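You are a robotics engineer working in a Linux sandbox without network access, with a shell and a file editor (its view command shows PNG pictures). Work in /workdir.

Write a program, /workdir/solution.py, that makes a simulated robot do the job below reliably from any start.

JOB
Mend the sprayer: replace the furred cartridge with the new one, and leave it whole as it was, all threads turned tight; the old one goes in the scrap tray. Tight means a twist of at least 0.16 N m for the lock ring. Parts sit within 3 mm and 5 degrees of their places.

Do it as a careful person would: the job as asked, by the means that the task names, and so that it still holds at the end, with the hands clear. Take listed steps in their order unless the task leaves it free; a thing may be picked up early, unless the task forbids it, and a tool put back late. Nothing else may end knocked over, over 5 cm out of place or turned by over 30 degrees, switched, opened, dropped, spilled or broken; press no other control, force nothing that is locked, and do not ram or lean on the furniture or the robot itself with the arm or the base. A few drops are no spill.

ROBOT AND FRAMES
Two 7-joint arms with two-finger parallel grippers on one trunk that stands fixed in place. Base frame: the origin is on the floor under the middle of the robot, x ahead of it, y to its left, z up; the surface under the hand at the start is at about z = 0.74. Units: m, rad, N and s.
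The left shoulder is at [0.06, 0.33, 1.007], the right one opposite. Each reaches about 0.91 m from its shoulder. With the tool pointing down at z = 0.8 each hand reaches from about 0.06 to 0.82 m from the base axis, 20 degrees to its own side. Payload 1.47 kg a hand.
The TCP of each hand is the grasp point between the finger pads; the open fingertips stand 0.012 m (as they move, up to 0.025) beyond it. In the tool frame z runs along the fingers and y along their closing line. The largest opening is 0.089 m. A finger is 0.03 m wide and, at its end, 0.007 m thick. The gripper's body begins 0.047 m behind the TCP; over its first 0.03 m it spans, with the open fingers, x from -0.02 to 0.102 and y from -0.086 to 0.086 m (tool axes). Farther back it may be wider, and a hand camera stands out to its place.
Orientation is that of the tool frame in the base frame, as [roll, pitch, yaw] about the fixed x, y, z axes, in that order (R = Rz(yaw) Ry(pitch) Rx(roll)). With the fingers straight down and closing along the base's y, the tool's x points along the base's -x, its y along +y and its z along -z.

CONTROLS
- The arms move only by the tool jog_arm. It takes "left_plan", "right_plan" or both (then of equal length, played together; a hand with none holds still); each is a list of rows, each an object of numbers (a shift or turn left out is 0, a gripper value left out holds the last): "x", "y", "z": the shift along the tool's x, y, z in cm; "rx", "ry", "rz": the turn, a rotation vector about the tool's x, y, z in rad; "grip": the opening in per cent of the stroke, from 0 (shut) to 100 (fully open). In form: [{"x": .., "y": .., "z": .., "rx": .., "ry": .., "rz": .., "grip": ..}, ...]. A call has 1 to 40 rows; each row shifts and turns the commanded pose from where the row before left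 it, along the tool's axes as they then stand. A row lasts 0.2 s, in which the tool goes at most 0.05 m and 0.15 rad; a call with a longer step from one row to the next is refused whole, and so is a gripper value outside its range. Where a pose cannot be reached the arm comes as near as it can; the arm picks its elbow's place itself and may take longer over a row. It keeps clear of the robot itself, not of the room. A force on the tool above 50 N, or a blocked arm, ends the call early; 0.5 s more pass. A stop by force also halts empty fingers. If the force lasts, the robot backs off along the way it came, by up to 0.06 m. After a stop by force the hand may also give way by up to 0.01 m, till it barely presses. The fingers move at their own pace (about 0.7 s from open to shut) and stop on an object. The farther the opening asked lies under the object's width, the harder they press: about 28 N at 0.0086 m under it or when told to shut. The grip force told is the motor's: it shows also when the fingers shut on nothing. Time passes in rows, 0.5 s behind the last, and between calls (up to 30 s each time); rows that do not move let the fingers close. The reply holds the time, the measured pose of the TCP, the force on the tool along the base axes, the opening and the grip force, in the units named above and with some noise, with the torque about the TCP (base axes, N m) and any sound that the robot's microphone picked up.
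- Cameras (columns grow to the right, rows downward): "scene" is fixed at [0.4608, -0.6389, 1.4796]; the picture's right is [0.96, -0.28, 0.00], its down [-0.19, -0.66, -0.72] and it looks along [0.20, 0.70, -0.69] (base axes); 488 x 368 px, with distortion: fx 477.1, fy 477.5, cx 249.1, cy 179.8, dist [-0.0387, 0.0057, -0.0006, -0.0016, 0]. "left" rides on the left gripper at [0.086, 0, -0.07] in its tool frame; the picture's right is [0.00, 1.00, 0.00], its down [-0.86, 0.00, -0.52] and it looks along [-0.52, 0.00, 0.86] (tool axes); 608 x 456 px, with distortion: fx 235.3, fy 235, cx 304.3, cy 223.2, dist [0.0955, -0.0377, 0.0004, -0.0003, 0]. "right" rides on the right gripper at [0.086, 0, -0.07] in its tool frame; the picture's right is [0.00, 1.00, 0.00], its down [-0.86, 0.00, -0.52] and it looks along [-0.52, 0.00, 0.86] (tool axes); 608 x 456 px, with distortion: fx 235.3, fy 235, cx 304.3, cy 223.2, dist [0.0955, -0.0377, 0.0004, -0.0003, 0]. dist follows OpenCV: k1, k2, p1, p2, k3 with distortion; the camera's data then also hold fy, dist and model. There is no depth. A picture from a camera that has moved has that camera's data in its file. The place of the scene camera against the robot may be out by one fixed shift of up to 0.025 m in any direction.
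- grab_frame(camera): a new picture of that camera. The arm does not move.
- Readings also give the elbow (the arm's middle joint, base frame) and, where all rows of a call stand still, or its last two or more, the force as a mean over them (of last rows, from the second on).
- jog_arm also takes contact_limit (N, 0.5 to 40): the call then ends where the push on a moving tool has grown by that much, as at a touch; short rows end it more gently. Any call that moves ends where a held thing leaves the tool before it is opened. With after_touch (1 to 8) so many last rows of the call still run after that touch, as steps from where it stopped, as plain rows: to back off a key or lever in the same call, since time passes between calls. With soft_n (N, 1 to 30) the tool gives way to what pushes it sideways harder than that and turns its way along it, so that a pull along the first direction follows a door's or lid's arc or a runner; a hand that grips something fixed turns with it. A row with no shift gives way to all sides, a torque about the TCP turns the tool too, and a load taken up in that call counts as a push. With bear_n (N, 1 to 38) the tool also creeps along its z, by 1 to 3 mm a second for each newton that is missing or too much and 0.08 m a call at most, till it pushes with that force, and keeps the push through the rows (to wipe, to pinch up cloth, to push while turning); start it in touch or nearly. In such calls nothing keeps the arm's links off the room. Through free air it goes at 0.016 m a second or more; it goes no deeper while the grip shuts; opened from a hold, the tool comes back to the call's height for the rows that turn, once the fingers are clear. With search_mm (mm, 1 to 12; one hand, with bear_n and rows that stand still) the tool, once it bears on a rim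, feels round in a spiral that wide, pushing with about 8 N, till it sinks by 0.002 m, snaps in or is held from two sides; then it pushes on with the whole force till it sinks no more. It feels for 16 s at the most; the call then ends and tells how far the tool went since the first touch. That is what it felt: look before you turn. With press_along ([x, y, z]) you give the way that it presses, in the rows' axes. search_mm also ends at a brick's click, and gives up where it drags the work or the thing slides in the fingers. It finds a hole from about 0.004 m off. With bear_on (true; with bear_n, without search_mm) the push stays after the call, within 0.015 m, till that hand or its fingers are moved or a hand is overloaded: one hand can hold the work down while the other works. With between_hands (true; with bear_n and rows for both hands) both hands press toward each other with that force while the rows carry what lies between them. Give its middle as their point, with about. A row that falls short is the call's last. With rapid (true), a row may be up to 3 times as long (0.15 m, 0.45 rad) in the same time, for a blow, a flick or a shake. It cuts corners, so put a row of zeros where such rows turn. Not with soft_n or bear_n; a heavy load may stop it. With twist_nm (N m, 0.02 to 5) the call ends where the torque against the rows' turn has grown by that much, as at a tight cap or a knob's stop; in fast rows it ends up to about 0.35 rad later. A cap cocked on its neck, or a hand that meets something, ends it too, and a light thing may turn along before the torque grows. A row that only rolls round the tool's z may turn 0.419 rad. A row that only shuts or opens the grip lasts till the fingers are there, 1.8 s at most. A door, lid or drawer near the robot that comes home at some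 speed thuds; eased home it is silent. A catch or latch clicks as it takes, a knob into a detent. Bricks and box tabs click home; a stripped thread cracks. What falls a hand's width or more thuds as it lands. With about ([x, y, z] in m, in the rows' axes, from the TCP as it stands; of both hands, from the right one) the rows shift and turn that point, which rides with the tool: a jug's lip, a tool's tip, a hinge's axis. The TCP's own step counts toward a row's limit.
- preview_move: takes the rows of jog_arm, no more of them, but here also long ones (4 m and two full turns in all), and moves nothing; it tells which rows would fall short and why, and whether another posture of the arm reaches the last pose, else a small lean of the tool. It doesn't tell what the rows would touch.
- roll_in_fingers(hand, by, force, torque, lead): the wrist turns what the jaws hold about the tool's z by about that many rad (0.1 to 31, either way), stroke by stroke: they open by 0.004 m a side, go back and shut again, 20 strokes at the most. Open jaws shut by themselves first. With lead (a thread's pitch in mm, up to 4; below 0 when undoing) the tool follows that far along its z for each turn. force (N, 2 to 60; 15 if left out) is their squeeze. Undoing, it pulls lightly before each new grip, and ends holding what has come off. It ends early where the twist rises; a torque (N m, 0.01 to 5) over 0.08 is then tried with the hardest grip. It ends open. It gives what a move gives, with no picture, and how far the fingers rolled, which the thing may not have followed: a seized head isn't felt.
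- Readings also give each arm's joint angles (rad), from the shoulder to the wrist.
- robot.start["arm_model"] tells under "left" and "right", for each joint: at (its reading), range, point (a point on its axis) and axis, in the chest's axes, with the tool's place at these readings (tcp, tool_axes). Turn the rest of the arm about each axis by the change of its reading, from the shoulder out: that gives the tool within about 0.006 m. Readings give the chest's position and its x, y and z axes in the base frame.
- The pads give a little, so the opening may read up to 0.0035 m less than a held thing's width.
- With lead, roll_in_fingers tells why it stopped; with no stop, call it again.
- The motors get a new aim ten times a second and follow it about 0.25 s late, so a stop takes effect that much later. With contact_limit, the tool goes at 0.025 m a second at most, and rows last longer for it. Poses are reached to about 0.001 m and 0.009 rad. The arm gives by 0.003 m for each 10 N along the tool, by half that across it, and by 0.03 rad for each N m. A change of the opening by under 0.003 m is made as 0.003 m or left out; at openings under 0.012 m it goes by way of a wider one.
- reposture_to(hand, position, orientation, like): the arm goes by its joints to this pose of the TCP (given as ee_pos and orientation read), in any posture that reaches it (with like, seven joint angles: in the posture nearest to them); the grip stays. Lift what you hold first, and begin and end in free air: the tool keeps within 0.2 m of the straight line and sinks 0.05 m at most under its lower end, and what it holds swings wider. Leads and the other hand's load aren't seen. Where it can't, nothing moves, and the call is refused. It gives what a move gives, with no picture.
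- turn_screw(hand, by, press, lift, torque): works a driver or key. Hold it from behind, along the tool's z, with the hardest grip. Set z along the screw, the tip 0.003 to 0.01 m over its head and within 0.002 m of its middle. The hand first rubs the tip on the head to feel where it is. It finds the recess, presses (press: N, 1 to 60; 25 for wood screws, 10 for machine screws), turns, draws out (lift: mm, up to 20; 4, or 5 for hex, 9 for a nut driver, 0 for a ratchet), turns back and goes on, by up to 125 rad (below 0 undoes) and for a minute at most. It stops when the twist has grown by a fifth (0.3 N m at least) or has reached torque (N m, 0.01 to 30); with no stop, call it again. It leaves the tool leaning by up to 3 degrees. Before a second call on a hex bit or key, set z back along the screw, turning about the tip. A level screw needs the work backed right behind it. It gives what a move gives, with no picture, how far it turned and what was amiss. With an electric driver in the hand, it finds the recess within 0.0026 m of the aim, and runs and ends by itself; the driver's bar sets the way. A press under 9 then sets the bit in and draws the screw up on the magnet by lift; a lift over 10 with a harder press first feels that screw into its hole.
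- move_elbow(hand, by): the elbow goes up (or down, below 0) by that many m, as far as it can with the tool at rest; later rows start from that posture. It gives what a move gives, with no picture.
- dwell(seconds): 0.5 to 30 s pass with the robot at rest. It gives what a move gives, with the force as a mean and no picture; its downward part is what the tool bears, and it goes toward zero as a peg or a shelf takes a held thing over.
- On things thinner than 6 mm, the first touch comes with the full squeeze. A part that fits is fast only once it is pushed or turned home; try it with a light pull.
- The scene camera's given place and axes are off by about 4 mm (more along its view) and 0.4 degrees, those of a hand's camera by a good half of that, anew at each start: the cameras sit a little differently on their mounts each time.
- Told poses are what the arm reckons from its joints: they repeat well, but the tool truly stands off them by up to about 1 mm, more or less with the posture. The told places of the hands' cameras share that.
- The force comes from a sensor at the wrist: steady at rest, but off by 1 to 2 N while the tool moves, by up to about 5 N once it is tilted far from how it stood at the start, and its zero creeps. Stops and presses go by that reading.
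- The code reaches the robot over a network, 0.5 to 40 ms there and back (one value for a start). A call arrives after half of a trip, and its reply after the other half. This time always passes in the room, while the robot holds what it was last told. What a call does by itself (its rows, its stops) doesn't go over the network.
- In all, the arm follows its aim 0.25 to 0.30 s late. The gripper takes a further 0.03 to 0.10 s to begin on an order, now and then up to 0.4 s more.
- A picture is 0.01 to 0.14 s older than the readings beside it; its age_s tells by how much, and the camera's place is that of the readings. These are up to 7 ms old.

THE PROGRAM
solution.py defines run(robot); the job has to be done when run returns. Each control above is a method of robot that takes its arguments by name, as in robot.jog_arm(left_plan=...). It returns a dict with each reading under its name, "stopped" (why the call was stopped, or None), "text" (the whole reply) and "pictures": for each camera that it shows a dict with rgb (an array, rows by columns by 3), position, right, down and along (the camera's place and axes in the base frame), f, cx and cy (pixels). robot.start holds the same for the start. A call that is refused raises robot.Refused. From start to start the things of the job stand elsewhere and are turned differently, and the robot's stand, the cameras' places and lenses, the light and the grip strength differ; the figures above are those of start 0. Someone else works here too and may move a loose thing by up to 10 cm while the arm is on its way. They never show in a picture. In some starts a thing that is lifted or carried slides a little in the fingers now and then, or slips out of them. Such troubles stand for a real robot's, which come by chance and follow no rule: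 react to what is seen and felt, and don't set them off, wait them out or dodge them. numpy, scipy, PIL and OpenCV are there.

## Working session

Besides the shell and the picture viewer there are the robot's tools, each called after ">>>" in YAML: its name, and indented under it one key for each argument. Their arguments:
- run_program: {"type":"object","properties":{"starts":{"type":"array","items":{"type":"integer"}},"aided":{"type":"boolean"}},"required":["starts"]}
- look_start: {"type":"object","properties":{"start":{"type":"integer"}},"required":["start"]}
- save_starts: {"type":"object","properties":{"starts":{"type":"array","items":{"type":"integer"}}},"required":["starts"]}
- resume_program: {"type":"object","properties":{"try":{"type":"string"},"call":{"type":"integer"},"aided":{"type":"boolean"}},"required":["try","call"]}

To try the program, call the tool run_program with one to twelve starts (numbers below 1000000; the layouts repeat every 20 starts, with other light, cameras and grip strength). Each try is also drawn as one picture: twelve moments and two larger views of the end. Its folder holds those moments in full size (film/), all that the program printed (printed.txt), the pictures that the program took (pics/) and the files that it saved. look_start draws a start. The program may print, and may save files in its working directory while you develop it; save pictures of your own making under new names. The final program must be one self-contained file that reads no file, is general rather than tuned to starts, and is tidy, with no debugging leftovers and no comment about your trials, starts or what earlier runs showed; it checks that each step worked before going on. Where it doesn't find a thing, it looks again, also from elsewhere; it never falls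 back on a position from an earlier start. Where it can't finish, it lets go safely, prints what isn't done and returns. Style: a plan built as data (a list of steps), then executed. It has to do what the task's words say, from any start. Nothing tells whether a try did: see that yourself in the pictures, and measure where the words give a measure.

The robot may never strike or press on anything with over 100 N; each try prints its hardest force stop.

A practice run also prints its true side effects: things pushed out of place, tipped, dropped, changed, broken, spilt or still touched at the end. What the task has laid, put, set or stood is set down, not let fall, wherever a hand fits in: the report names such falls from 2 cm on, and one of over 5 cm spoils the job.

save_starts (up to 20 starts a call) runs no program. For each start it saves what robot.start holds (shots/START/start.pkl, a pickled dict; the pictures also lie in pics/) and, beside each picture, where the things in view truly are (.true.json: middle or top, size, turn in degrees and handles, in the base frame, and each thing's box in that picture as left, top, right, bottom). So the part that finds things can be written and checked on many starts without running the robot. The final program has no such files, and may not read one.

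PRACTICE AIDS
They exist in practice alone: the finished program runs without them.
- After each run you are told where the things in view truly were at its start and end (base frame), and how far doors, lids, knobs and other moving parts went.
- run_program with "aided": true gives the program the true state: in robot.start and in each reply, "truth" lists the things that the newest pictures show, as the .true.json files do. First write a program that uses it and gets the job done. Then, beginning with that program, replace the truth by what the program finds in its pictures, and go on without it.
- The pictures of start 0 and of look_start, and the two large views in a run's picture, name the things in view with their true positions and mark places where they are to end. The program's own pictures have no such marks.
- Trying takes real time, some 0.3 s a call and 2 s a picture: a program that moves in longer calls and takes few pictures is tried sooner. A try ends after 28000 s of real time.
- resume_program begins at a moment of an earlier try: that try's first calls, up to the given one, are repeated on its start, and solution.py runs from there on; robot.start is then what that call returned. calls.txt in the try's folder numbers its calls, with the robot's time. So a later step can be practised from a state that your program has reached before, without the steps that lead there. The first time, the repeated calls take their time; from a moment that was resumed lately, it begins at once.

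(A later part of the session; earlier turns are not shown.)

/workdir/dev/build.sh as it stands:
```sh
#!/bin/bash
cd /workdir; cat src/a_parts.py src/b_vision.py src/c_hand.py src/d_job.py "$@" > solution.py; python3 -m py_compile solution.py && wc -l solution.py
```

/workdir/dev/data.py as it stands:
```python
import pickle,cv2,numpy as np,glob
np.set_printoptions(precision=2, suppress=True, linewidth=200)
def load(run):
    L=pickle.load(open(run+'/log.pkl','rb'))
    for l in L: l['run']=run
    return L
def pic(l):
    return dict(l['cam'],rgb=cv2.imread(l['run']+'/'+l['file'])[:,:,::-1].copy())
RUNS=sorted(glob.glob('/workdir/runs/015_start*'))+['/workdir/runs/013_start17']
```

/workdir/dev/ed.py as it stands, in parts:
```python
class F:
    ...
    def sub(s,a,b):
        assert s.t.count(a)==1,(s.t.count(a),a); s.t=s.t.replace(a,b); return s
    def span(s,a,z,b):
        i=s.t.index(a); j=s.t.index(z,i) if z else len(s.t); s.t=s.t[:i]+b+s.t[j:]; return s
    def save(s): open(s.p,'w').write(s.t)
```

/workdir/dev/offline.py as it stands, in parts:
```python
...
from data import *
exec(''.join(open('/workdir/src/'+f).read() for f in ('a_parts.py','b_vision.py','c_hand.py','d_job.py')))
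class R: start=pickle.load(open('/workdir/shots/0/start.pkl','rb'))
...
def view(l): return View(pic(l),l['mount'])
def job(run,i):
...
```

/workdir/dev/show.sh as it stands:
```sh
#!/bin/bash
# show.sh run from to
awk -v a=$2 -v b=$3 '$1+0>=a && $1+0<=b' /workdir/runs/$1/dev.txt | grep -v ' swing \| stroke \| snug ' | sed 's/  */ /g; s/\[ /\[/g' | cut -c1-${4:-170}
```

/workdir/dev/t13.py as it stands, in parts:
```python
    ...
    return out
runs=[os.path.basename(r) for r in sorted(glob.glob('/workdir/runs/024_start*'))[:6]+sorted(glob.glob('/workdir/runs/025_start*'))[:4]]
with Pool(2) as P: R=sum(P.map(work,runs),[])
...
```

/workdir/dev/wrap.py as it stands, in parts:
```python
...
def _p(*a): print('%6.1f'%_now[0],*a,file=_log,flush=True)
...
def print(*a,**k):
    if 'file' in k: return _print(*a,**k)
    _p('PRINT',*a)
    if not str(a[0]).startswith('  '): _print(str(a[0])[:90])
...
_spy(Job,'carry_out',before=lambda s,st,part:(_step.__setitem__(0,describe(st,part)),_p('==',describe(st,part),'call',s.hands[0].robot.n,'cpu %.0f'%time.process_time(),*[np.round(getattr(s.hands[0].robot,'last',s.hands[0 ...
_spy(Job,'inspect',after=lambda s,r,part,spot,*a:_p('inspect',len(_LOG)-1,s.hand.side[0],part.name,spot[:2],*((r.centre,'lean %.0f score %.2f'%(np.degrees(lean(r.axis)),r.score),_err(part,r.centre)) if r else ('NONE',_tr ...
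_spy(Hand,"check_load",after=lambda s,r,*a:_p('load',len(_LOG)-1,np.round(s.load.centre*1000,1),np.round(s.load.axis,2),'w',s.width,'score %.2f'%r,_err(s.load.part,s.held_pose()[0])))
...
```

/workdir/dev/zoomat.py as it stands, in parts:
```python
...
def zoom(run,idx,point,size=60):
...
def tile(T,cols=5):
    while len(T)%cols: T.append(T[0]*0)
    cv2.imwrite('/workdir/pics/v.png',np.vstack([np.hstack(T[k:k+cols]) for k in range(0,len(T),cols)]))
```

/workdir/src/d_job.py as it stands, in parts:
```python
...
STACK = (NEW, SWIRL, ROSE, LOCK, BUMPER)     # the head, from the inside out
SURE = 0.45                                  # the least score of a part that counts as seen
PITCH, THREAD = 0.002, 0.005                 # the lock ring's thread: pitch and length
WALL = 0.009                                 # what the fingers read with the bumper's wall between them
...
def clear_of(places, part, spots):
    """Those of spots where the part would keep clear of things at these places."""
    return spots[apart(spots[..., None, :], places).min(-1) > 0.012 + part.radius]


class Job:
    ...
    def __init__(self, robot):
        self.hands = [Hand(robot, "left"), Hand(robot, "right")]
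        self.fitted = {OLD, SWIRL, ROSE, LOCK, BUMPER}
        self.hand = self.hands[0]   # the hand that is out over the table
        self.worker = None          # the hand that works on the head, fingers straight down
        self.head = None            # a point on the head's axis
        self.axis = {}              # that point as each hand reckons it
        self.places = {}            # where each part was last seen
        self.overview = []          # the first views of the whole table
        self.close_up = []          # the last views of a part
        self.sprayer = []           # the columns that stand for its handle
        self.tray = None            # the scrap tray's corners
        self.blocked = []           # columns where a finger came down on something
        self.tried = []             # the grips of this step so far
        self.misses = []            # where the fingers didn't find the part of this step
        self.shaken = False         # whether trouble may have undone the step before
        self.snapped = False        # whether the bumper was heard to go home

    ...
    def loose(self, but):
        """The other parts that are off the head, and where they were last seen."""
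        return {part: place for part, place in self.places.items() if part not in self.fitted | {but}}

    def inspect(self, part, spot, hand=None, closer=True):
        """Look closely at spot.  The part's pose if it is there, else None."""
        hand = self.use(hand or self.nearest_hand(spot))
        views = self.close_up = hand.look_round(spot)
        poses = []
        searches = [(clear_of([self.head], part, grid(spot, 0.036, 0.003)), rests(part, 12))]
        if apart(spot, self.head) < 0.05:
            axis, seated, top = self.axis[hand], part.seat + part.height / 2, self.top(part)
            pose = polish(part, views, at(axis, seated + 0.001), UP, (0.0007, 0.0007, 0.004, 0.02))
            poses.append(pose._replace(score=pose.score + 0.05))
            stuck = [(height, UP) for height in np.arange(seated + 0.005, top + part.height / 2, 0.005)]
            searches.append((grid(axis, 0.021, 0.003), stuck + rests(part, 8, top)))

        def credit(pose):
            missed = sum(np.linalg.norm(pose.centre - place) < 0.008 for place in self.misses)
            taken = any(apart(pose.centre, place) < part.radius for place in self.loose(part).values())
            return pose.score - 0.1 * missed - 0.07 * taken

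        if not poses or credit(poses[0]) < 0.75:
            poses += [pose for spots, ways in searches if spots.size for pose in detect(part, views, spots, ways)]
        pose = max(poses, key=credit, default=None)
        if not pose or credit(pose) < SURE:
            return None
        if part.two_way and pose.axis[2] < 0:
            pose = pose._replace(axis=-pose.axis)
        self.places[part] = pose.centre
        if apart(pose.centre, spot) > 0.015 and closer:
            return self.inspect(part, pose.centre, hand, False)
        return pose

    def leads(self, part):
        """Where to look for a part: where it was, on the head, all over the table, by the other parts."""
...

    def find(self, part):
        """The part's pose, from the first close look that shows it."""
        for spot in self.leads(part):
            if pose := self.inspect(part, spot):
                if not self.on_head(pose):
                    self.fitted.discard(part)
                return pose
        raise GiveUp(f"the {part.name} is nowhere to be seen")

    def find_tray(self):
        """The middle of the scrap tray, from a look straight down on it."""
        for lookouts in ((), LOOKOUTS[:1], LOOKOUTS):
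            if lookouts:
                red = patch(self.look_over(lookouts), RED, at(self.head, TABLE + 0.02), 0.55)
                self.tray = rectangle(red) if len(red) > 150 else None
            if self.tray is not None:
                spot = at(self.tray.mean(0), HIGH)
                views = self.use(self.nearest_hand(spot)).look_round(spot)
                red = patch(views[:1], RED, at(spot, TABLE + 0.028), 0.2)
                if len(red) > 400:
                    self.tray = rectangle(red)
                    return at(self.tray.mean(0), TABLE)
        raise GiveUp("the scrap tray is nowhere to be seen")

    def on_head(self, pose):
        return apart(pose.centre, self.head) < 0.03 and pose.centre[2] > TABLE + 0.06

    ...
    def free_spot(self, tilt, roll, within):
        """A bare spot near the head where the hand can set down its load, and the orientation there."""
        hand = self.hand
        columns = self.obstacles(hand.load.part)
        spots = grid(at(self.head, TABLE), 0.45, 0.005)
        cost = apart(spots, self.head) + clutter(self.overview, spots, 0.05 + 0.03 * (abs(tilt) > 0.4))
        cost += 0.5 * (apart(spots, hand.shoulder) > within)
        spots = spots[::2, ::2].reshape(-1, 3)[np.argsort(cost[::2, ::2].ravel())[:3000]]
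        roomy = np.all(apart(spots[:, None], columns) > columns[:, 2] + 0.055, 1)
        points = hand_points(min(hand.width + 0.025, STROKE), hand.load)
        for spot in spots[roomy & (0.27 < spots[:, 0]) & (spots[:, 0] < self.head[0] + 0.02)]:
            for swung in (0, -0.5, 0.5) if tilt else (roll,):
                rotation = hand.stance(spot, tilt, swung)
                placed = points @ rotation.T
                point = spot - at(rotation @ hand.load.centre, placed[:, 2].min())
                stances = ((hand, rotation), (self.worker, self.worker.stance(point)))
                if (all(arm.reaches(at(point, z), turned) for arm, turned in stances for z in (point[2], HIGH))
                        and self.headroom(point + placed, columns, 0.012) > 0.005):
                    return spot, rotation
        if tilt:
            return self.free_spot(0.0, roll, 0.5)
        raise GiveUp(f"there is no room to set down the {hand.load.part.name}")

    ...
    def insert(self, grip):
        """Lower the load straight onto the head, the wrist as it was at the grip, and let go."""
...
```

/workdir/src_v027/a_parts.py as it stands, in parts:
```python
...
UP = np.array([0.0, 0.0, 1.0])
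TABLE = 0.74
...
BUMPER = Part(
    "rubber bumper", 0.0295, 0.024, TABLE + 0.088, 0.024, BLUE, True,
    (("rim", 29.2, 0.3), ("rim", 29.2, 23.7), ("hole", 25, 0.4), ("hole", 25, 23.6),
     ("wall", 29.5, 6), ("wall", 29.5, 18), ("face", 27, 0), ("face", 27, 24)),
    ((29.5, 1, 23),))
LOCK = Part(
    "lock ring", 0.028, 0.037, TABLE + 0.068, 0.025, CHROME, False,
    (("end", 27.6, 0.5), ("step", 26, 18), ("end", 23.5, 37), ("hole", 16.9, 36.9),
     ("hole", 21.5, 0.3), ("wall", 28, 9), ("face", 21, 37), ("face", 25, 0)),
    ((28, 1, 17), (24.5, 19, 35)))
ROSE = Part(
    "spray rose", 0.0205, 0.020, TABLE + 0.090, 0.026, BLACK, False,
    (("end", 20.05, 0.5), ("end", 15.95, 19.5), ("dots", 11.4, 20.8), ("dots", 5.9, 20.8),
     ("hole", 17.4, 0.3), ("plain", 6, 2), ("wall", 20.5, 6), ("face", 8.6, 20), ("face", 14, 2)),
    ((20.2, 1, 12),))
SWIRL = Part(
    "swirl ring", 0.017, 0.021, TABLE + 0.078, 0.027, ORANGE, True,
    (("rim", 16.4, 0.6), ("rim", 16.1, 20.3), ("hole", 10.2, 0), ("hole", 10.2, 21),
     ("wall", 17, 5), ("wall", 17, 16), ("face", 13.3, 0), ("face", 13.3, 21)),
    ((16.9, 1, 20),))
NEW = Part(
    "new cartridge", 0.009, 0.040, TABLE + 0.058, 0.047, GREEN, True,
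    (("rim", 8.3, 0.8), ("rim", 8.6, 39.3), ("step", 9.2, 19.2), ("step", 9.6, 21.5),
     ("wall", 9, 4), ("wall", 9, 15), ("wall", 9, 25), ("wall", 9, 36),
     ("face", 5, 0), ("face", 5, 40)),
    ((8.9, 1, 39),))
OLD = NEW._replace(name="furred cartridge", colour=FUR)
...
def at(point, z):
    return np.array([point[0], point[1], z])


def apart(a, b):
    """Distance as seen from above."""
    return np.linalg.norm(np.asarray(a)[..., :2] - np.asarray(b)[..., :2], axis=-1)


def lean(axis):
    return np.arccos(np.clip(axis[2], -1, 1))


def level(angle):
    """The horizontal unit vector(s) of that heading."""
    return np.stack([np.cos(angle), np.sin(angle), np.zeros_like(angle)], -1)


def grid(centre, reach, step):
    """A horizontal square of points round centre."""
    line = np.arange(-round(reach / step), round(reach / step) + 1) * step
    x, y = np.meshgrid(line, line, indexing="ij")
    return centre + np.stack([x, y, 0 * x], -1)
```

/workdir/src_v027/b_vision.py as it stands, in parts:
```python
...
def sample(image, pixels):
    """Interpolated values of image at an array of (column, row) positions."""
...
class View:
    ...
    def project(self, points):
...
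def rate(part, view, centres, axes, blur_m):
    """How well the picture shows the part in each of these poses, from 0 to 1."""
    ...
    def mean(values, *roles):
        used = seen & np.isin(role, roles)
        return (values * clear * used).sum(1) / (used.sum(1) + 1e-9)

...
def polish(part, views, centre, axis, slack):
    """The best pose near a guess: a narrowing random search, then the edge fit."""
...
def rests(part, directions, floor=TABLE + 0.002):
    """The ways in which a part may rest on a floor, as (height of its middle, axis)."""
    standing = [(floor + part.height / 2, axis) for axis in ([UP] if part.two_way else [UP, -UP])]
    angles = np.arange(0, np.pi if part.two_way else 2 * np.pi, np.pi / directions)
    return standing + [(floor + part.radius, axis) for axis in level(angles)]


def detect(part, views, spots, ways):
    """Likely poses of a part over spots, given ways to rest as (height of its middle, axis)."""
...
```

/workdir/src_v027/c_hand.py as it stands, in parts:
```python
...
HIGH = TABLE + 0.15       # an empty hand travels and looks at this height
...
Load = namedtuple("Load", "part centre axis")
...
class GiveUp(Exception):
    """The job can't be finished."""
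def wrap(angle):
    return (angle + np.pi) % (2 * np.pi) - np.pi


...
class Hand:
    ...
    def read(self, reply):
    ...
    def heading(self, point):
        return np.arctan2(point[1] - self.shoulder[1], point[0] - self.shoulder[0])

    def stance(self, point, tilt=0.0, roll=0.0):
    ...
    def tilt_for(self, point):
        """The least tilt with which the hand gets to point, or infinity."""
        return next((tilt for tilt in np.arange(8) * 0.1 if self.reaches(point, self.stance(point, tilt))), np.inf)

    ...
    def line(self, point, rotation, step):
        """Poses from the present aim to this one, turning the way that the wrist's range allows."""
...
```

```bash
cd /workdir && echo == 9; dev/show.sh 029_start9 230 330 200; echo == 0; dev/show.sh 029_start0 640 860 190; echo == 7; dev/show.sh 029_start7 1130 1300 190; echo == 19;  dev/show.sh 029_start19 650 720 190; cat dev/zoomat.py
```

```text
== 9
 230.7 feel 10 short -0.8 False
 230.7 set_down [0.4392 0.0401 0.74 ] tilt 0.00
 238.8 DROP lock ring onto new cartridge [0.5462 0.157 0.8229] w 0.0195
 240.7 feel 4 short 62.6 True
 248.9 inspect 39 l lock ring [0.4392 0.0401] NONE (array([0.535, 0.155, 0.772]), 90)
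 260.1 inspect 42 l lock ring [0.5692 -0.0199] NONE (array([0.535, 0.155, 0.772]), 90)
 290.9 inspect 47 l lock ring [0.59 -0.055] NONE (array([0.535, 0.155, 0.772]), 90)
 303.9 inspect 50 l lock ring [0.54 0.14] NONE (array([0.535, 0.155, 0.772]), 90)
 313.4 inspect 53 l lock ring [0.675 -0.06 ] NONE (array([0.535, 0.155, 0.772]), 90)
== 0
 640.3 inspect 107 l swirl ring [0.5106 -0.0394] [0.5106 -0.0393 0.7519] lean 0 score 0.85 err [0.6 0.7 1.9] tilt 0
 640.3 pick l [0.5106 -0.0393 0.7684] cost 0.00 open 0.056 w 0.034 tilt 0.00 roll 0.00
 650.6 feel 6 short -0.1 False
 653.1 load 108 [-0.3 -0.6 17.1] [-0. 0. -1.] w 0.034 score 0.67 err [0.9 0.3 0.2] tilt 0
 658.2 load 109 [-0.4 -0.7 17.8] [-0. 0.01 -1. ] w 0.034 score 0.67 err [0.5 1.1 0. ] tilt 0
 663.4 feel 10 short 3.3 False
 671.3 inspect 112 l swirl ring [0.6195 0.0293] [0.6207 0.0305 0.8278] lean 1 score 0.86 err [-0.3 0.5 -1.2] tilt 0
 671.3 == fit the spray rose call 414 cpu 149 [0.4 0.6 0.1 1.4 -0.1 1.1 0. ] [-0.2 -0.5 -0.2 2.4 -0.1 1.2 0.1]
 677.9 inspect 115 l spray rose [0.5153 0.0957] [0.515 0.098 0.7506] lean 180 score 0.58 err [0. 2. -1.4] tilt 171
 677.9 pick l [0.5114 0.0986 0.7688] cost 2.02 open 0.063 w 0.041 tilt 0.20 roll 0.32
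 688.8 feel 6 short -0.7 False
 691.2 load 116 [-1.1 -0.3 20.3] [-0.2 -0.01 0.98] w 0.0408 score 0.39 err [0. -0.6 -1.5] tilt 171
 691.2 set_down [0.4504 0.0209 0.74 ] tilt 0.20
 693.4 #428 l [0.5105, 0.0992, 0.8083] F [0.8, 0.6, -2.3] w 0.0411 ['stopped in row 3 (left hand): the held thing left the tool; the commanded pose is now the measured one']
 694.5 PRINT the left hand didn't get there: stopped in row 3 (left hand): the held thing left the tool; the commanded pose is now the measured one; trying again
 694.5 set_down [0.4504 0.0209 0.74 ] tilt 0.20
 701.0 feel 4 short 17.1 True
 713.1 inspect 119 l spray rose [0.4504 0.0209] [0.4595 0.0107 0.7508] lean 180 score 0.63 err [0.5 -0.3 0.8] tilt 180
 713.1 pick l [0.4595 0.0107 0.7665] cost 0.15 open 0.063 w 0.041 tilt 0.00 roll -0.64
 725.0 feel 6 short 0.2 False
 728.1 PRINT the fingers missed the spray rose; trying again
 739.0 inspect 122 l spray rose [0.4595 0.0107] NONE (array([0.373, -0.029, 0.75 ]), 180)
 747.3 inspect 125 l spray rose [0.6204 0.0309] NONE (array([0.373, -0.029, 0.75 ]), 180)
 778.8 inspect 130 l spray rose [0.375 -0.03 ] [0.3735 -0.0292 0.7499] lean 180 score 0.70 err [0.5 -0.2 -0.1] tilt 180
 778.8 pick l [0.3735 -0.0292 0.7656] cost 0.00 open 0.063 w 0.041 tilt 0.00 roll 0.00
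 791.5 feel 6 short -0.3 False
 794.0 load 131 [0.2 -0.3 14.4] [0.01 -0. 1. ] w 0.0401 score 0.47 err [0.8 0.3 1. ] tilt 179
 822.2 set_down [0.5104 -0.0491 0.74 ] tilt 0.00
 833.4 feel 4 short 4.1 True
 845.6 inspect 134 l spray rose [0.5104 -0.0491] [0.5111 -0.0487 0.7498] lean 0 score 0.64 err [1.1 0.3 -0.2] tilt 0
 845.6 == fit the swirl ring call 516 cpu 185 [0.4 0.5 0.3 1.6 -0.2 1. 0.1] [-0.2 -0.5 -0.2 2.4 -0.1 1.2 0.1]
 854.6 inspect 137 l swirl ring [0.6207 0.0305] [0.6209 0.0303 0.8286] lean 0 score 0.87 err [-0.1 0.3 -0.4] tilt 0
 859.5 inspect 140 l spray rose [0.5111 -0.0487] [0.5111 -0.0488 0.75 ] lean 0 score 0.64 err [1.1 0.2 0. ] tilt 0
 859.5 pick l [0.5111 -0.0488 0.766 ] cost 0.00 open 0.063 w 0.041 tilt 0.00 roll 0.00
== 7
1138.9 feel 6 short 0.1 False
1142.4 load 186 [0.1 -0. 16.1] [0. 1. -0.01] w 0.0115 score 0.20 err [-0.6 -2.2 -0.1] tilt 90
1142.4 set_down [0.4885 0.0809 0.74 ] tilt 0.00
1153.5 feel 4 short 5.7 True
1167.8 inspect 189 r rubber bumper [0.4885 0.0809] [0.4884 0.0828 0.7686] lean 90 score 0.78 err [-1.6 0.8 -0.4] tilt 90
1167.8 pick r [0.4938 0.0797 0.7794] cost 0.42 open 0.081 w 0.059 tilt -0.52 roll -1.28
1183.3 feel 6 short -0.2 False
1186.2 load 190 [0.3 -0. 12.2] [-0.87 -0. 0.49] w 0.0297 score 0.11 err [-1.6 0.9 0.4] tilt 90
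1186.2 set_down [0.5285 -0.0391 0.74 ] tilt 1.05
1196.5 feel 4 short 3.6 True
1200.4 #713 r [0.5188, -0.0445, 0.8897] F [0.4, -0.4, 0.4] w 0.0889 ['heard: thud']
1205.1 inspect 193 r rubber bumper [0.5285 -0.0391] [0.528 -0.0337 0.7509] lean 0 score 0.91 err [0. 0.3 -1.1] tilt 180
1205.1 pick r [0.5341 -0.0579 0.7784] cost 0.06 open 0.024 w 0.009 tilt 0.00 roll -0.28
1216.7 feel 6 short -0.2 False
1218.4 load 194 [-0.3 -24.6 27.7] [0. 0. -1.] w 0.0088 score 0.71 err [-0.1 0.5 -1.1] tilt 180
1221.1 #730 r [0.562, -0.0558, 0.8355] F [0.0, -0.3, -0.1] w 0.0088 ['right hand out of reach, approached as far as the arm can: row 3 (row 3: joint 6, 7 at its end (1 is at the shoulder); s
1221.1 PRINT the right hand didn't get there: out of reach; trying again
1221.1 set_down [0.5385 -0.0791 0.74 ] tilt 0.00
1227.8 feel 4 short 3.7 True
1239.7 inspect 197 r rubber bumper [0.5385 -0.0791] [0.5389 -0.0781 0.7506] lean 0 score 0.92 err [-0.1 0.9 -1.4] tilt 180
1239.7 == fit the lock ring call 744 cpu 238 [-0.2 -0.5 -0.2 2.4 -0.1 1.2 0.1] [0.9 1.2 -1.3 1. -2.1 -1.6 2.6]
1245.0 #745 r [0.5379, -0.079, 0.9642] F [0.2, 0.2, 0.7] w 0.0889 ['right hand out of reach, approached as far as the arm can: row 3 (row 3: joint 6 at its end (1 is at the shoulder); short 
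1245.0 PRINT the right hand didn't get there: out of reach; trying again
1250.3 #748 r [0.537, -0.0793, 0.9721] F [0.2, 0.0, 0.5] w 0.0889 ['right hand out of reach, approached as far as the arm can: row 1 (row 1: joint 6, 7 at its end (1 is at the shoulder); sho
1250.3 PRINT the right hand didn't get there: out of reach; trying again
1255.4 #751 r [0.5351, -0.0805, 0.98] F [0.1, 0.0, 0.2] w 0.0889 ['right hand out of reach, approached as far as the arm can: row 1 (row 1: joint 6, 7 at its end (1 is at the shoulder); shor
1255.4 PRINT the right hand didn't get there: out of reach; trying again
1270.8 inspect 200 r lock ring [0.6685 -0.0191] [0.6683 -0.0188 0.8271] lean 0 score 0.78 err [-1.7 1.2 0.1] tilt 0
1276.5 inspect 203 r rubber bumper [0.5389 -0.0781] [0.5373 -0.0774 0.7516] lean 0 score 0.91 err [-1.7 1.6 -0.4] tilt 180
1276.5 == fit the lock ring call 766 cpu 245 [-0.2 -0.5 -0.2 2.4 -0.1 1.2 0.1] [0.3 0.3 0.2 1.9 -0.1 1. 0.1]
1286.7 inspect 206 r lock ring [0.6683 -0.0188] [0.6685 -0.0189 0.8277] lean 0 score 0.76 err [-1.5 1.1 0.7] tilt 0
1293.7 inspect 209 r rubber bumper [0.5373 -0.0774] [0.5372 -0.0777 0.7515] lean 0 score 0.92 err [-1.8 1.3 -0.5] tilt 180
1293.7 pick r [0.5489 -0.0998 0.779 ] cost 0.01 open 0.024 w 0.009 tilt 0.00 roll 0.05
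== 19
 657.6 DROP lock ring onto rubber bumper [0.4766 0.0357 0.8419] w 0.0
 658.4 PRINT the lock ring slipped out of the fingers; trying again
 668.1 inspect 109 l lock ring [0.4768 0.0355] [0.4752 0.0372 0.7622] lean 180 score 0.53 err [-1.8 2.2 -19.8] tilt 0
 668.1 pick l [0.4752 0.0372 0.7751] cost 0.03 open 0.078 w 0.056 tilt 0.00 roll 0.00
 680.5 feel 6 short 0.7 False
 684.6 load 110 [0.1 0.3 16.3] [-0.01 0. 1. ] w 0.0558 score 0.31 err [-1.5 2.2 -22.4] tilt 0
 712.1 set_down [0.3792 0.091 0.74 ] tilt 0.00
import sys; sys.path.insert(0,'/workdir/dev')
from data import *
exec(open('/workdir/src/a_parts.py').read()+open('/workdir/src/b_vision.py').read())
def zoom(run,idx,point,size=60):
    L=load(run); T=[]
    for i in idx:
        l=L[i]; v=View(pic(l),l['mount'])
        c=v.project(np.array(point)); o=np.clip(np.round(c-size).astype(int),-250,600)
        im=np.pad(v.picture['rgb'][:,:,::-1],((300,300),(300,300),(0,0)))[o[1]+300:o[1]+300+2*size,o[0]+300:o[0]+300+2*size]
        im=cv2.resize(np.clip((im/255.)**0.75*280,0,255).astype('uint8'),(312,312),interpolation=cv2.INTER_CUBIC)
        cv2.putText(im,'%s %d'%(run[-10:],i),(3,14),0,0.5,(0,255,255),1); T.append(im)
    return T
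def tile(T,cols=5):
    while len(T)%cols: T.append(T[0]*0)
    cv2.imwrite('/workdir/pics/v.png',np.vstack([np.hstack(T[k:k+cols]) for k in range(0,len(T),cols)]))
```

```bash
cd /workdir && dev/show.sh 029_start19 712 900 150 | head -24; python3 - <<'EOF'
exec(open('dev/zoomat.py').read())
T=zoom('runs/029_start9',[48,49,50],[0.535,0.155,0.772],60)+zoom('runs/029_start0',[113,115],[0.515,0.098,0.75],70)
T+=zoom('runs/029_start0',[116,117,119],[0.49,0.06,0.75],130)+zoom('runs/029_start19',[107,109],[0.477,0.035,0.77],60)
L=load('runs/029_start4'); print([(i,l['name']) for i,l in enumerate(L)][100:125:3])
T+=zoom('runs/029_start11',[100,102],[0.467,-0.1,0.75],60)
tile(T)
EOF
dev/show.sh 029_start4 660 720 170
```

```text
 712.1 set_down [0.3792 0.091 0.74 ] tilt 0.00
 722.5 feel 4 short 27.1 True
 735.7 inspect 113 l lock ring [0.3792 0.091 ] [0.3785 0.091 0.7575] lean 180 score 0.81 err [-1.5 1. -0.5] tilt 180
 735.7 pick l [0.3785 0.091 0.7704] cost 0.00 open 0.078 w 0.056 tilt 0.00 roll 0.00
 749.9 feel 6 short 1.0 False
 753.0 load 114 [0.1 0.1 12.5] [-0. 0. 1.] w 0.0558 score 0.53 err [-0.2 1.3 -1. ] tilt 180
 783.7 set_down [0.3792 0.091 0.74 ] tilt 0.00
 796.4 feel 4 short 5.2 True
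 809.3 inspect 117 l lock ring [0.3792 0.091 ] [0.3785 0.0898 0.7593] lean 0 score 0.78 err [-0.5 0.8 1.3] tilt 0
 809.3 == fit the spray rose call 496 cpu 140 [0.4 -0.1 0.3 2.4 0. 0.9 -0. ] [-0.2 -0.5 -0.2 2.4 -0.1 1.2 0.1]
 818.7 inspect 120 l spray rose [0.5694 0.1308] [0.5691 0.1309 0.8393] lean 0 score 0.67 err [-0.9 0.9 -0.7] tilt 0
 830.9 inspect 123 l lock ring [0.3785 0.0898] [0.3784 0.0899 0.7593] lean 0 score 0.75 err [-0.6 0.9 1.3] tilt 0
 830.9 pick l [0.3784 0.0899 0.7658] cost 0.00 open 0.078 w 0.056 tilt 0.00 roll 0.00
 845.1 feel 6 short -1.0 False
 849.1 load 124 [-0.6 0.5 6.6] [0. -0. -1.] w 0.0562 score 0.76 err [-1. 1. -0.2] tilt 0
 855.3 load 125 [-0.9 0.1 6.4] [0. -0.01 -1. ] w 0.0562 score 0.77 err [-0.9 0.8 0.1] tilt 1
 860.9 feel 10 short 3.4 False
 868.8 inspect 128 l lock ring [0.5699 0.1296] [0.5688 0.131 0.8316] lean 0 score 0.78 err [-1.2 1. -0.4] tilt 0
 868.8 == tighten the lock ring call 533 cpu 154 [0.2 0.3 0.1 1.8 -0.1 1. 0. ] [-0.2 -0.5 -0.2 2.4 -0.1 1.2 0.1]
[(100, 'fit the new cartridge'), (103, 'fit the new cartridge'), (106, 'fit the new cartridge'), (109, 'fit the spray rose'), (112, 'fit the spray rose'), (115, 'fit the spray rose'), (118, 'fit the lock ring'), (121, 'fit the lock ring'), (124, 'fit the lock ring')]
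 662.2 feel 6 short -0.4 False
 664.8 load 119 [-0.8 -0.3 6.2] [-0. -0.01 -1. ] w 0.0557 score 0.73 err [-0.5 0.4 -0.3] tilt 0
 671.9 DROP lock ring onto rubber bumper [0.4384 0.0668 0.8473] w 0.0
 672.7 PRINT the lock ring slipped out of the fingers; trying again
 682.6 inspect 122 l lock ring [0.4388 0.0662] NONE (array([0.439, 0.066, 0.782]), 0)
 690.6 inspect 125 l lock ring [0.5694 0.1313] NONE (array([0.439, 0.066, 0.782]), 0)
```

View /workdir/pics/v.png

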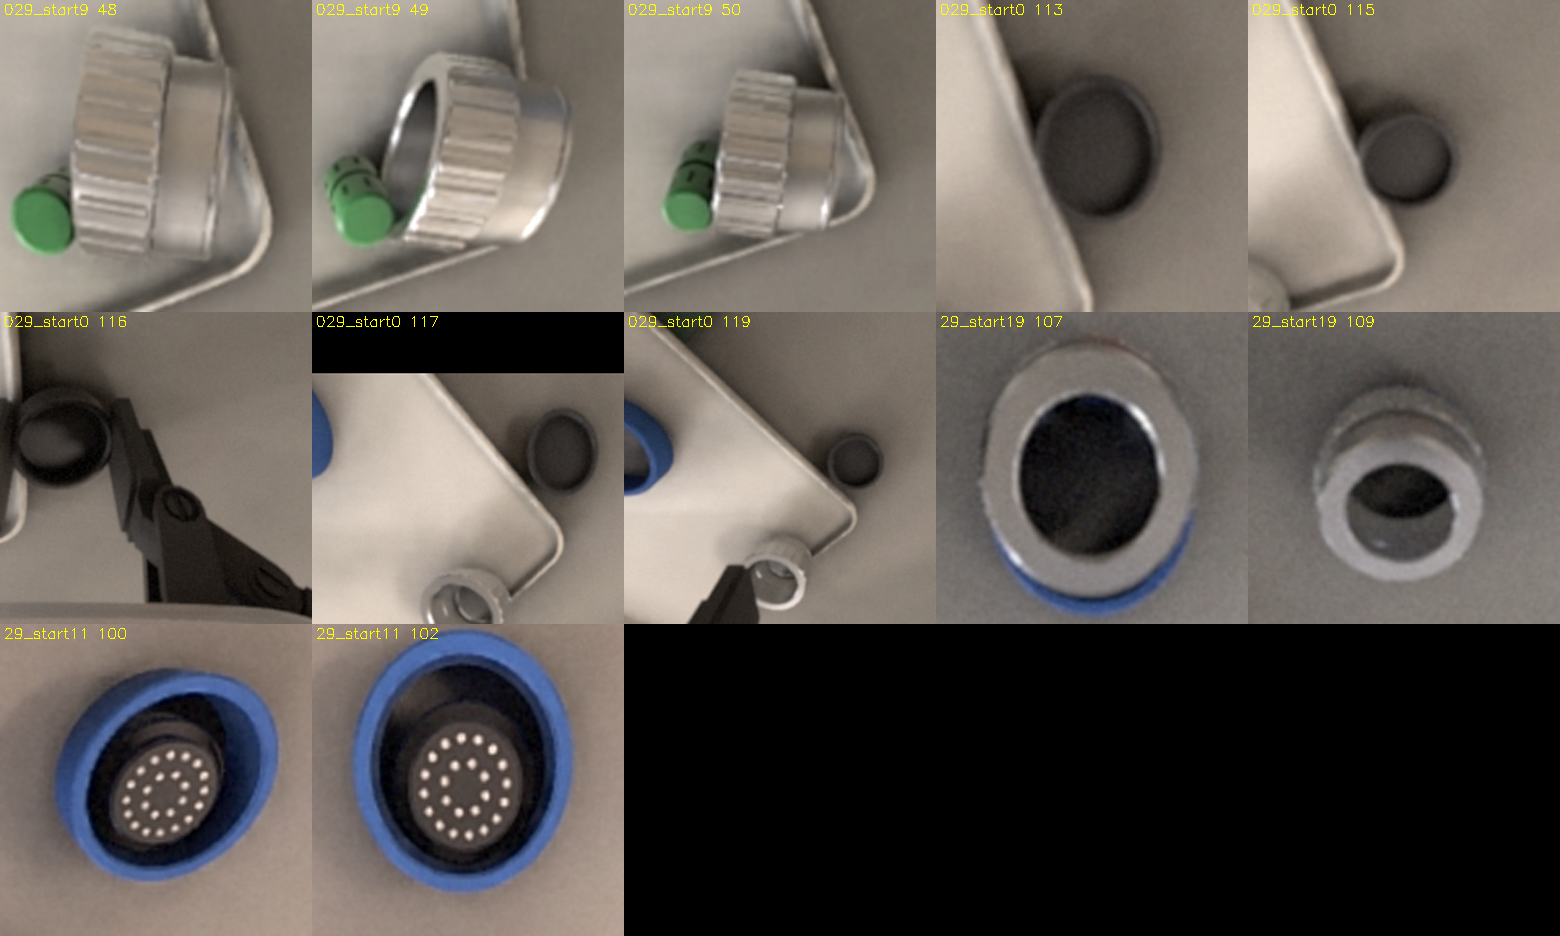

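```bash
cd /workdir && cat > dev/t14.py <<'EOF'
exec(open('/workdir/dev/offline.py').read())
def P(ps): print([(np.round(p.centre,3).tolist(),np.round(p.axis,1).tolist(),round(float(p.score),2)) for p in sorted(ps,key=score_of)[::-1][:3]])
L=load('/workdir/runs/029_start9'); views=[view(l) for l in L[48:51]]
P(detect(LOCK,views,grid(np.array([0.54,0.14,0]),0.036,0.003),rests(LOCK,12)))
t=L[50]['truth']['lock ring']; print(t)
for a in np.arange(0,6.28,0.26):
    p=polish(LOCK,views,np.array(t['centre']),level(a),(0.002,0.002,0.002,0.1))
    if p.score>0.36: print(round(a,2),np.round(p.centre,3),p.axis,p.score,[round(float(rate(LOCK,v,p.centre[None],p.axis[None],0)[0]),2) for v in views])
for run,i,c in (('029_start19',107,(0.477,0.035,0.752)),('029_start4',120,(0.45,0.059,0.752))):
    L=load('/workdir/runs/'+run); views=[view(l) for l in L[i:i+3]]
    P(detect(LOCK,views,grid(np.array(c),0.03,0.003),rests(LOCK,8,0.764)))
EOF
python3 dev/t14.py
```

```text
[([0.534, 0.155, 0.771], [-0.5, -0.9, 0.0], 0.52), ([0.532, 0.157, 0.772], [0.5, 0.9, 0.0], 0.46), ([0.529, 0.152, 0.76], [-0.0, 0.0, -1.0], 0.38)]
{'name': 'lock ring', 'centre': [0.535, 0.155, 0.772], 'size': [0.056, 0.056, 0.037], 'yaw': 150.0, 'tilt': 90, 'foot_top_z': [0.738, 0.805]}
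0.78 [0.54 0.15 0.77] [0.55 0.83 0.  ] 0.43263760683101 [0.45, 0.41, 0.44]
1.04 [0.54 0.16 0.77] [0.53 0.85 0.03] 0.44865980818387174 [0.47, 0.36, 0.52]
1.3 [0.53 0.16 0.77] [ 0.49  0.87 -0.04] 0.4608640214394595 [0.43, 0.44, 0.51]
1.82 [0.53 0.16 0.77] [-0.35  0.93 -0.11] 0.3699635746203986 [0.27, 0.41, 0.43]
2.08 [0.53 0.16 0.77] [-0.4   0.91 -0.09] 0.38848668053057134 [0.27, 0.43, 0.47]
3.9 [0.53 0.15 0.77] [-0.53 -0.85  0.04] 0.5098576701334034 [0.45, 0.5, 0.58]
4.16 [0.53 0.15 0.77] [-0.52 -0.85  0.04] 0.5101683135993945 [0.45, 0.52, 0.57]
4.42 [0.53 0.15 0.77] [-0.51 -0.86  0.04] 0.5049503025756473 [0.45, 0.52, 0.55]
5.98 [0.53 0.15 0.77] [ 0.96 -0.26  0.09] 0.36813088540145583 [0.36, 0.34, 0.4]
[([0.476, 0.036, 0.782], [-0.0, -0.0, 1.0], 0.78), ([0.48, 0.036, 0.78], [0.0, 0.0, -1.0], 0.51), ([0.478, 0.038, 0.779], [-0.0, 0.3, -0.9], 0.5)]
[([0.438, 0.067, 0.782], [-0.0, -0.0, 1.0], 0.71), ([0.44, 0.068, 0.78], [0.1, -0.3, -1.0], 0.49), ([0.44, 0.071, 0.781], [0.0, -0.0, -1.0], 0.48)]
```

```bash
cd /workdir && python3 - <<'EOF'
import sys; sys.path.insert(0,'dev')
from ed import F
f=F('d_job.py')
f.sub('''SURE = 0.45                                  # the least score of a part that counts as seen
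''','''SURE, FAINT = 0.45, 0.37                     # the least scores of a part that is seen well, or at all
LANE = 0.065                                 # how far a load should keep from the middle of another part
''')
f.sub('''    def inspect(self, part, spot, hand=None, closer=True):
        """Look closely at spot.  The part's pose if it is there, else None."""
''','''    def inspect(self, part, spot, hand=None, least=SURE, closer=True):
        """Look closely at spot.  The part's pose if it shows there with the least score, else None."""
''')
f.sub('''        poses = []
        searches = [(clear_of([self.head], part, grid(spot, 0.036, 0.003)), rests(part, 12))]
''','''        poses, others = [], self.loose(part)
        searches = [(clear_of([self.head], part, grid(spot, 0.036, 0.003)), rests(part, 12))]
        searches += [(grid(place, other.radius, 0.003), rests(part, 8, place[2] + other.height / 2))
                     for other, place in others.items() if apart(spot, place) < 0.05]
''')
f.sub('''            taken = any(apart(pose.centre, place) < part.radius for place in self.loose(part).values())
            return pose.score - 0.1 * missed - 0.07 * taken
''','''            taken = any(apart(pose.centre, place) < part.radius for place in others.values())
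            return pose.score - 0.1 * missed - 0.04 * taken
''')
f.sub('''        if not pose or credit(pose) < SURE:
            return None
''','''        if not pose or credit(pose) < least:
            if pose and credit(pose) > FAINT and not self.on_head(pose):
                self.hunches.append(pose)
            return None
''')
f.sub('''            return self.inspect(part, pose.centre, hand, False)
''','''            return self.inspect(part, pose.centre, hand, least, False)
''')
f.span('''    def find(self, part):''','''    def find_tray''','''    def find(self, part):
        """The part's pose, from the first close look that shows it well, else from the best of them."""
        self.hunches = []
        pose = next(filter(None, (self.inspect(part, spot) for spot in self.leads(part))), None)
        if not pose and self.hunches:
            pose = self.inspect(part, max(self.hunches, key=score_of).centre, least=FAINT)
        if not pose:
            raise GiveUp(f"the {part.name} is nowhere to be seen")
        if not self.on_head(pose):
            self.fitted.discard(part)
        return pose

''')
f.sub('''        self.sprayer = []           #''','''        self.hunches = []           # the poses in which that part showed only faintly
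        self.sprayer = []           #''')
f.sub('''        cost += 0.5 * (apart(spots, hand.shoulder) > within)
''','''        cost += 0.5 * (apart(spots, hand.shoulder) > within)
        # Each part gets a lane of its own to the head, so that no load has to pass over another part.
        ends = self.loose(hand.load.part) | ({} if self.tray is None else {OLD: self.tray.mean(0)})
        for end in ends.values():
            angle = np.minimum(abs(wrap(bearing(self.head, spots) - bearing(self.head, end))), np.pi / 2)
            gap = np.minimum(apart(self.head, spots), apart(self.head, end)) * np.sin(angle)
            cost += 3 * np.maximum(LANE - gap, 0)
''')
f.save()
f=F('a_parts.py')
f.sub('''def lean(axis):''','''def bearing(a, b):
    """The heading from a to b."""
    return np.arctan2(b[..., 1] - a[..., 1], b[..., 0] - a[..., 0])


def lean(axis):''').save()
f=F('c_hand.py')
f.sub('''        return np.arctan2(point[1] - self.shoulder[1], point[0] - self.shoulder[0])
''','''        return bearing(self.shoulder, point)
''').save()
f=F('dev/wrap.py'); f.sub("lambda s,r,part,spot,*a:_p('inspect'","lambda s,r,part,spot,*a,**k:_p('inspect'").save()
EOF
cat > dev/t15.py <<'EOF'
exec(open('/workdir/dev/offline.py').read())
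import glob
T=[]
for run in sorted(glob.glob('/workdir/runs/025_start*'))+sorted(glob.glob('/workdir/runs/024_start1?')):
    j,L=job(run,8); j.places={NEW:np.array([l for l in L if 'new cartridge' in l['truth']][0]['truth']['new cartridge']['centre'])}
    j.fitted={OLD,SWIRL,ROSE,LOCK,BUMPER}; j.worker=j.hand=min(j.hands,key=lambda h:h.tilt_for(at(j.head,HIGH+0.015)))
    for part in (BUMPER,LOCK,ROSE,SWIRL):
        j.fitted.discard(part); j.hand.load=Load(part,UP*(part.hold-part.height/2),-UP); j.hand.width=2*part.radius
        spot,R_=j.free_spot(0.0,0.0,0.8); j.places[part]=at(spot,TABLE+part.height/2)
    v=j.overview[0 if j.worker.side=='left' else 2]; 
    g=grid(at(j.head,TABLE)-[0.06,0,0],0.3,0.002)[::-1,::-1]
    im=np.max([sample(v.rgb,v.project(g))*sample(v.clear,v.project(g))[...,None] for v in j.overview[:1]],0)[:,:,::-1].astype('uint8').copy()
    P=lambda p:(int(150-(p[1]-j.head[1])/0.002),int(150-(p[0]-j.head[0]+0.06)/0.002))
    for part,c in j.places.items(): cv2.circle(im,P(c),int(part.radius/0.002),(0,255,255),1); cv2.line(im,P(j.head),P(c),(255,0,255),1)
    cv2.line(im,P(j.head),P(j.tray.mean(0)),(255,0,255),1); cv2.putText(im,run[-8:]+j.worker.side[0],(3,14),0,0.5,(0,255,255),1)
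    T.append(im)
tile(T,5)
EOF
python3 dev/t15.py
```

```text
(no output)
```

View /workdir/pics/v.png

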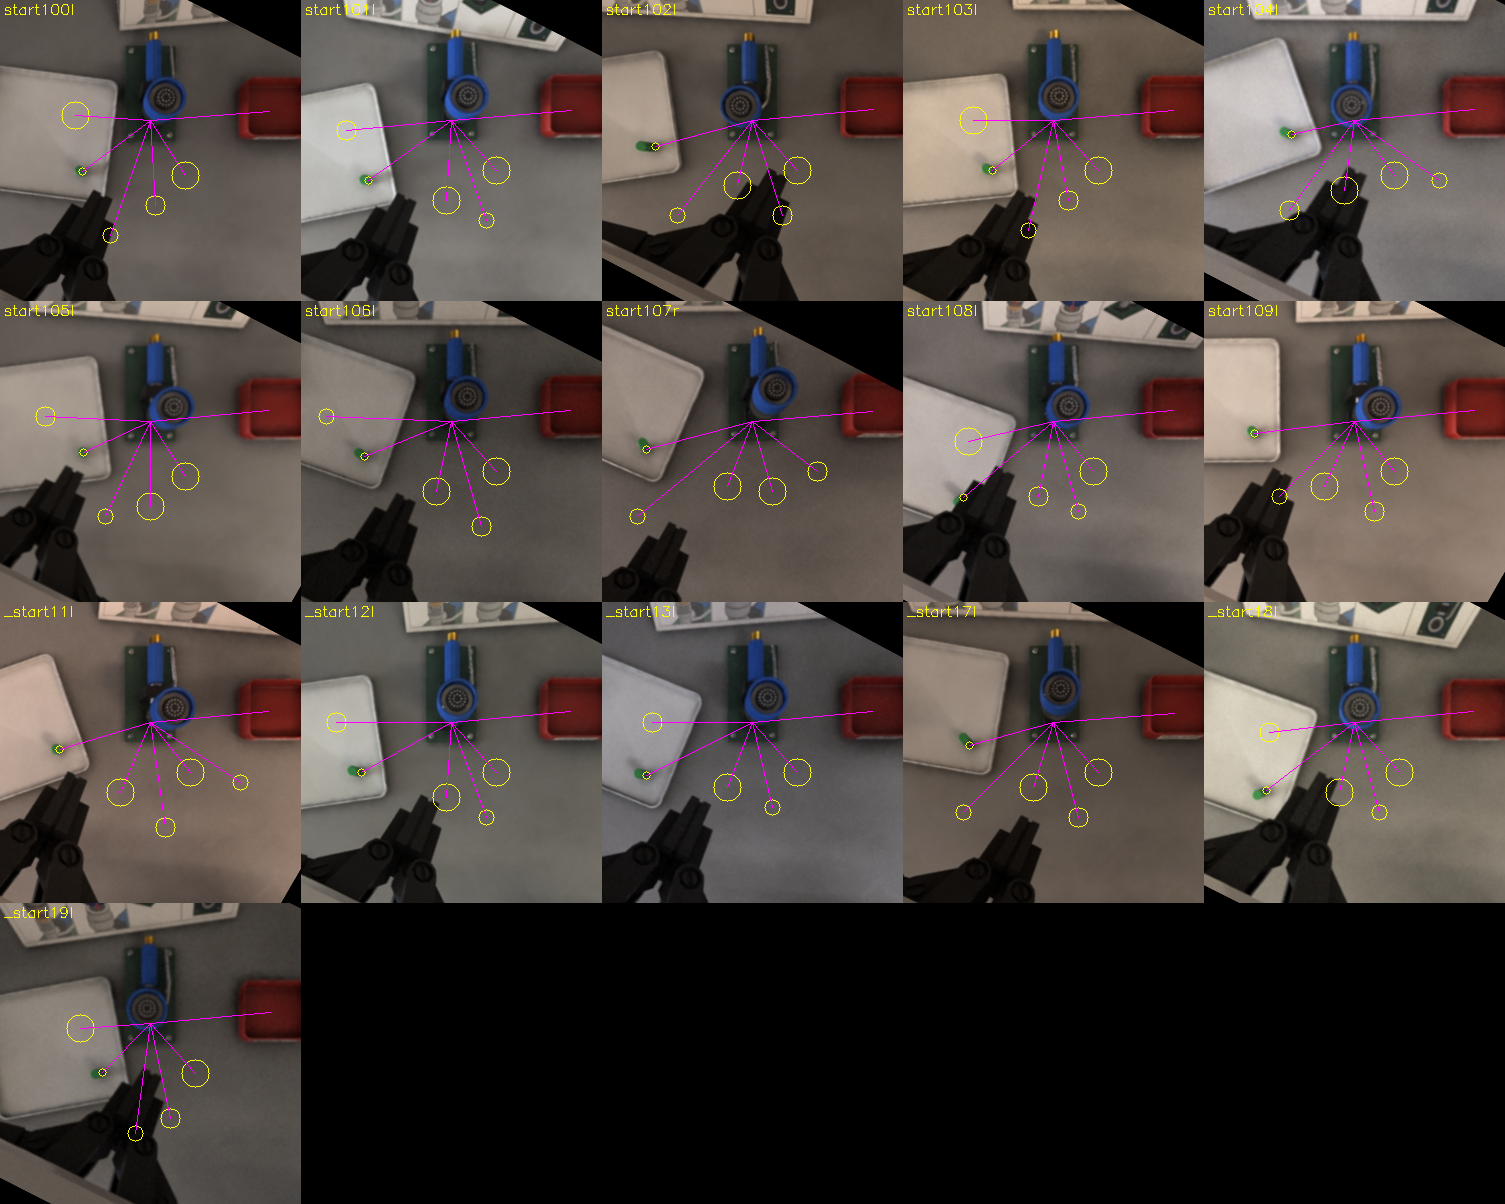

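```bash
cd /workdir && dev/build.sh dev/wrap.py dev/onto.py
```

```text
1422 solution.py
```

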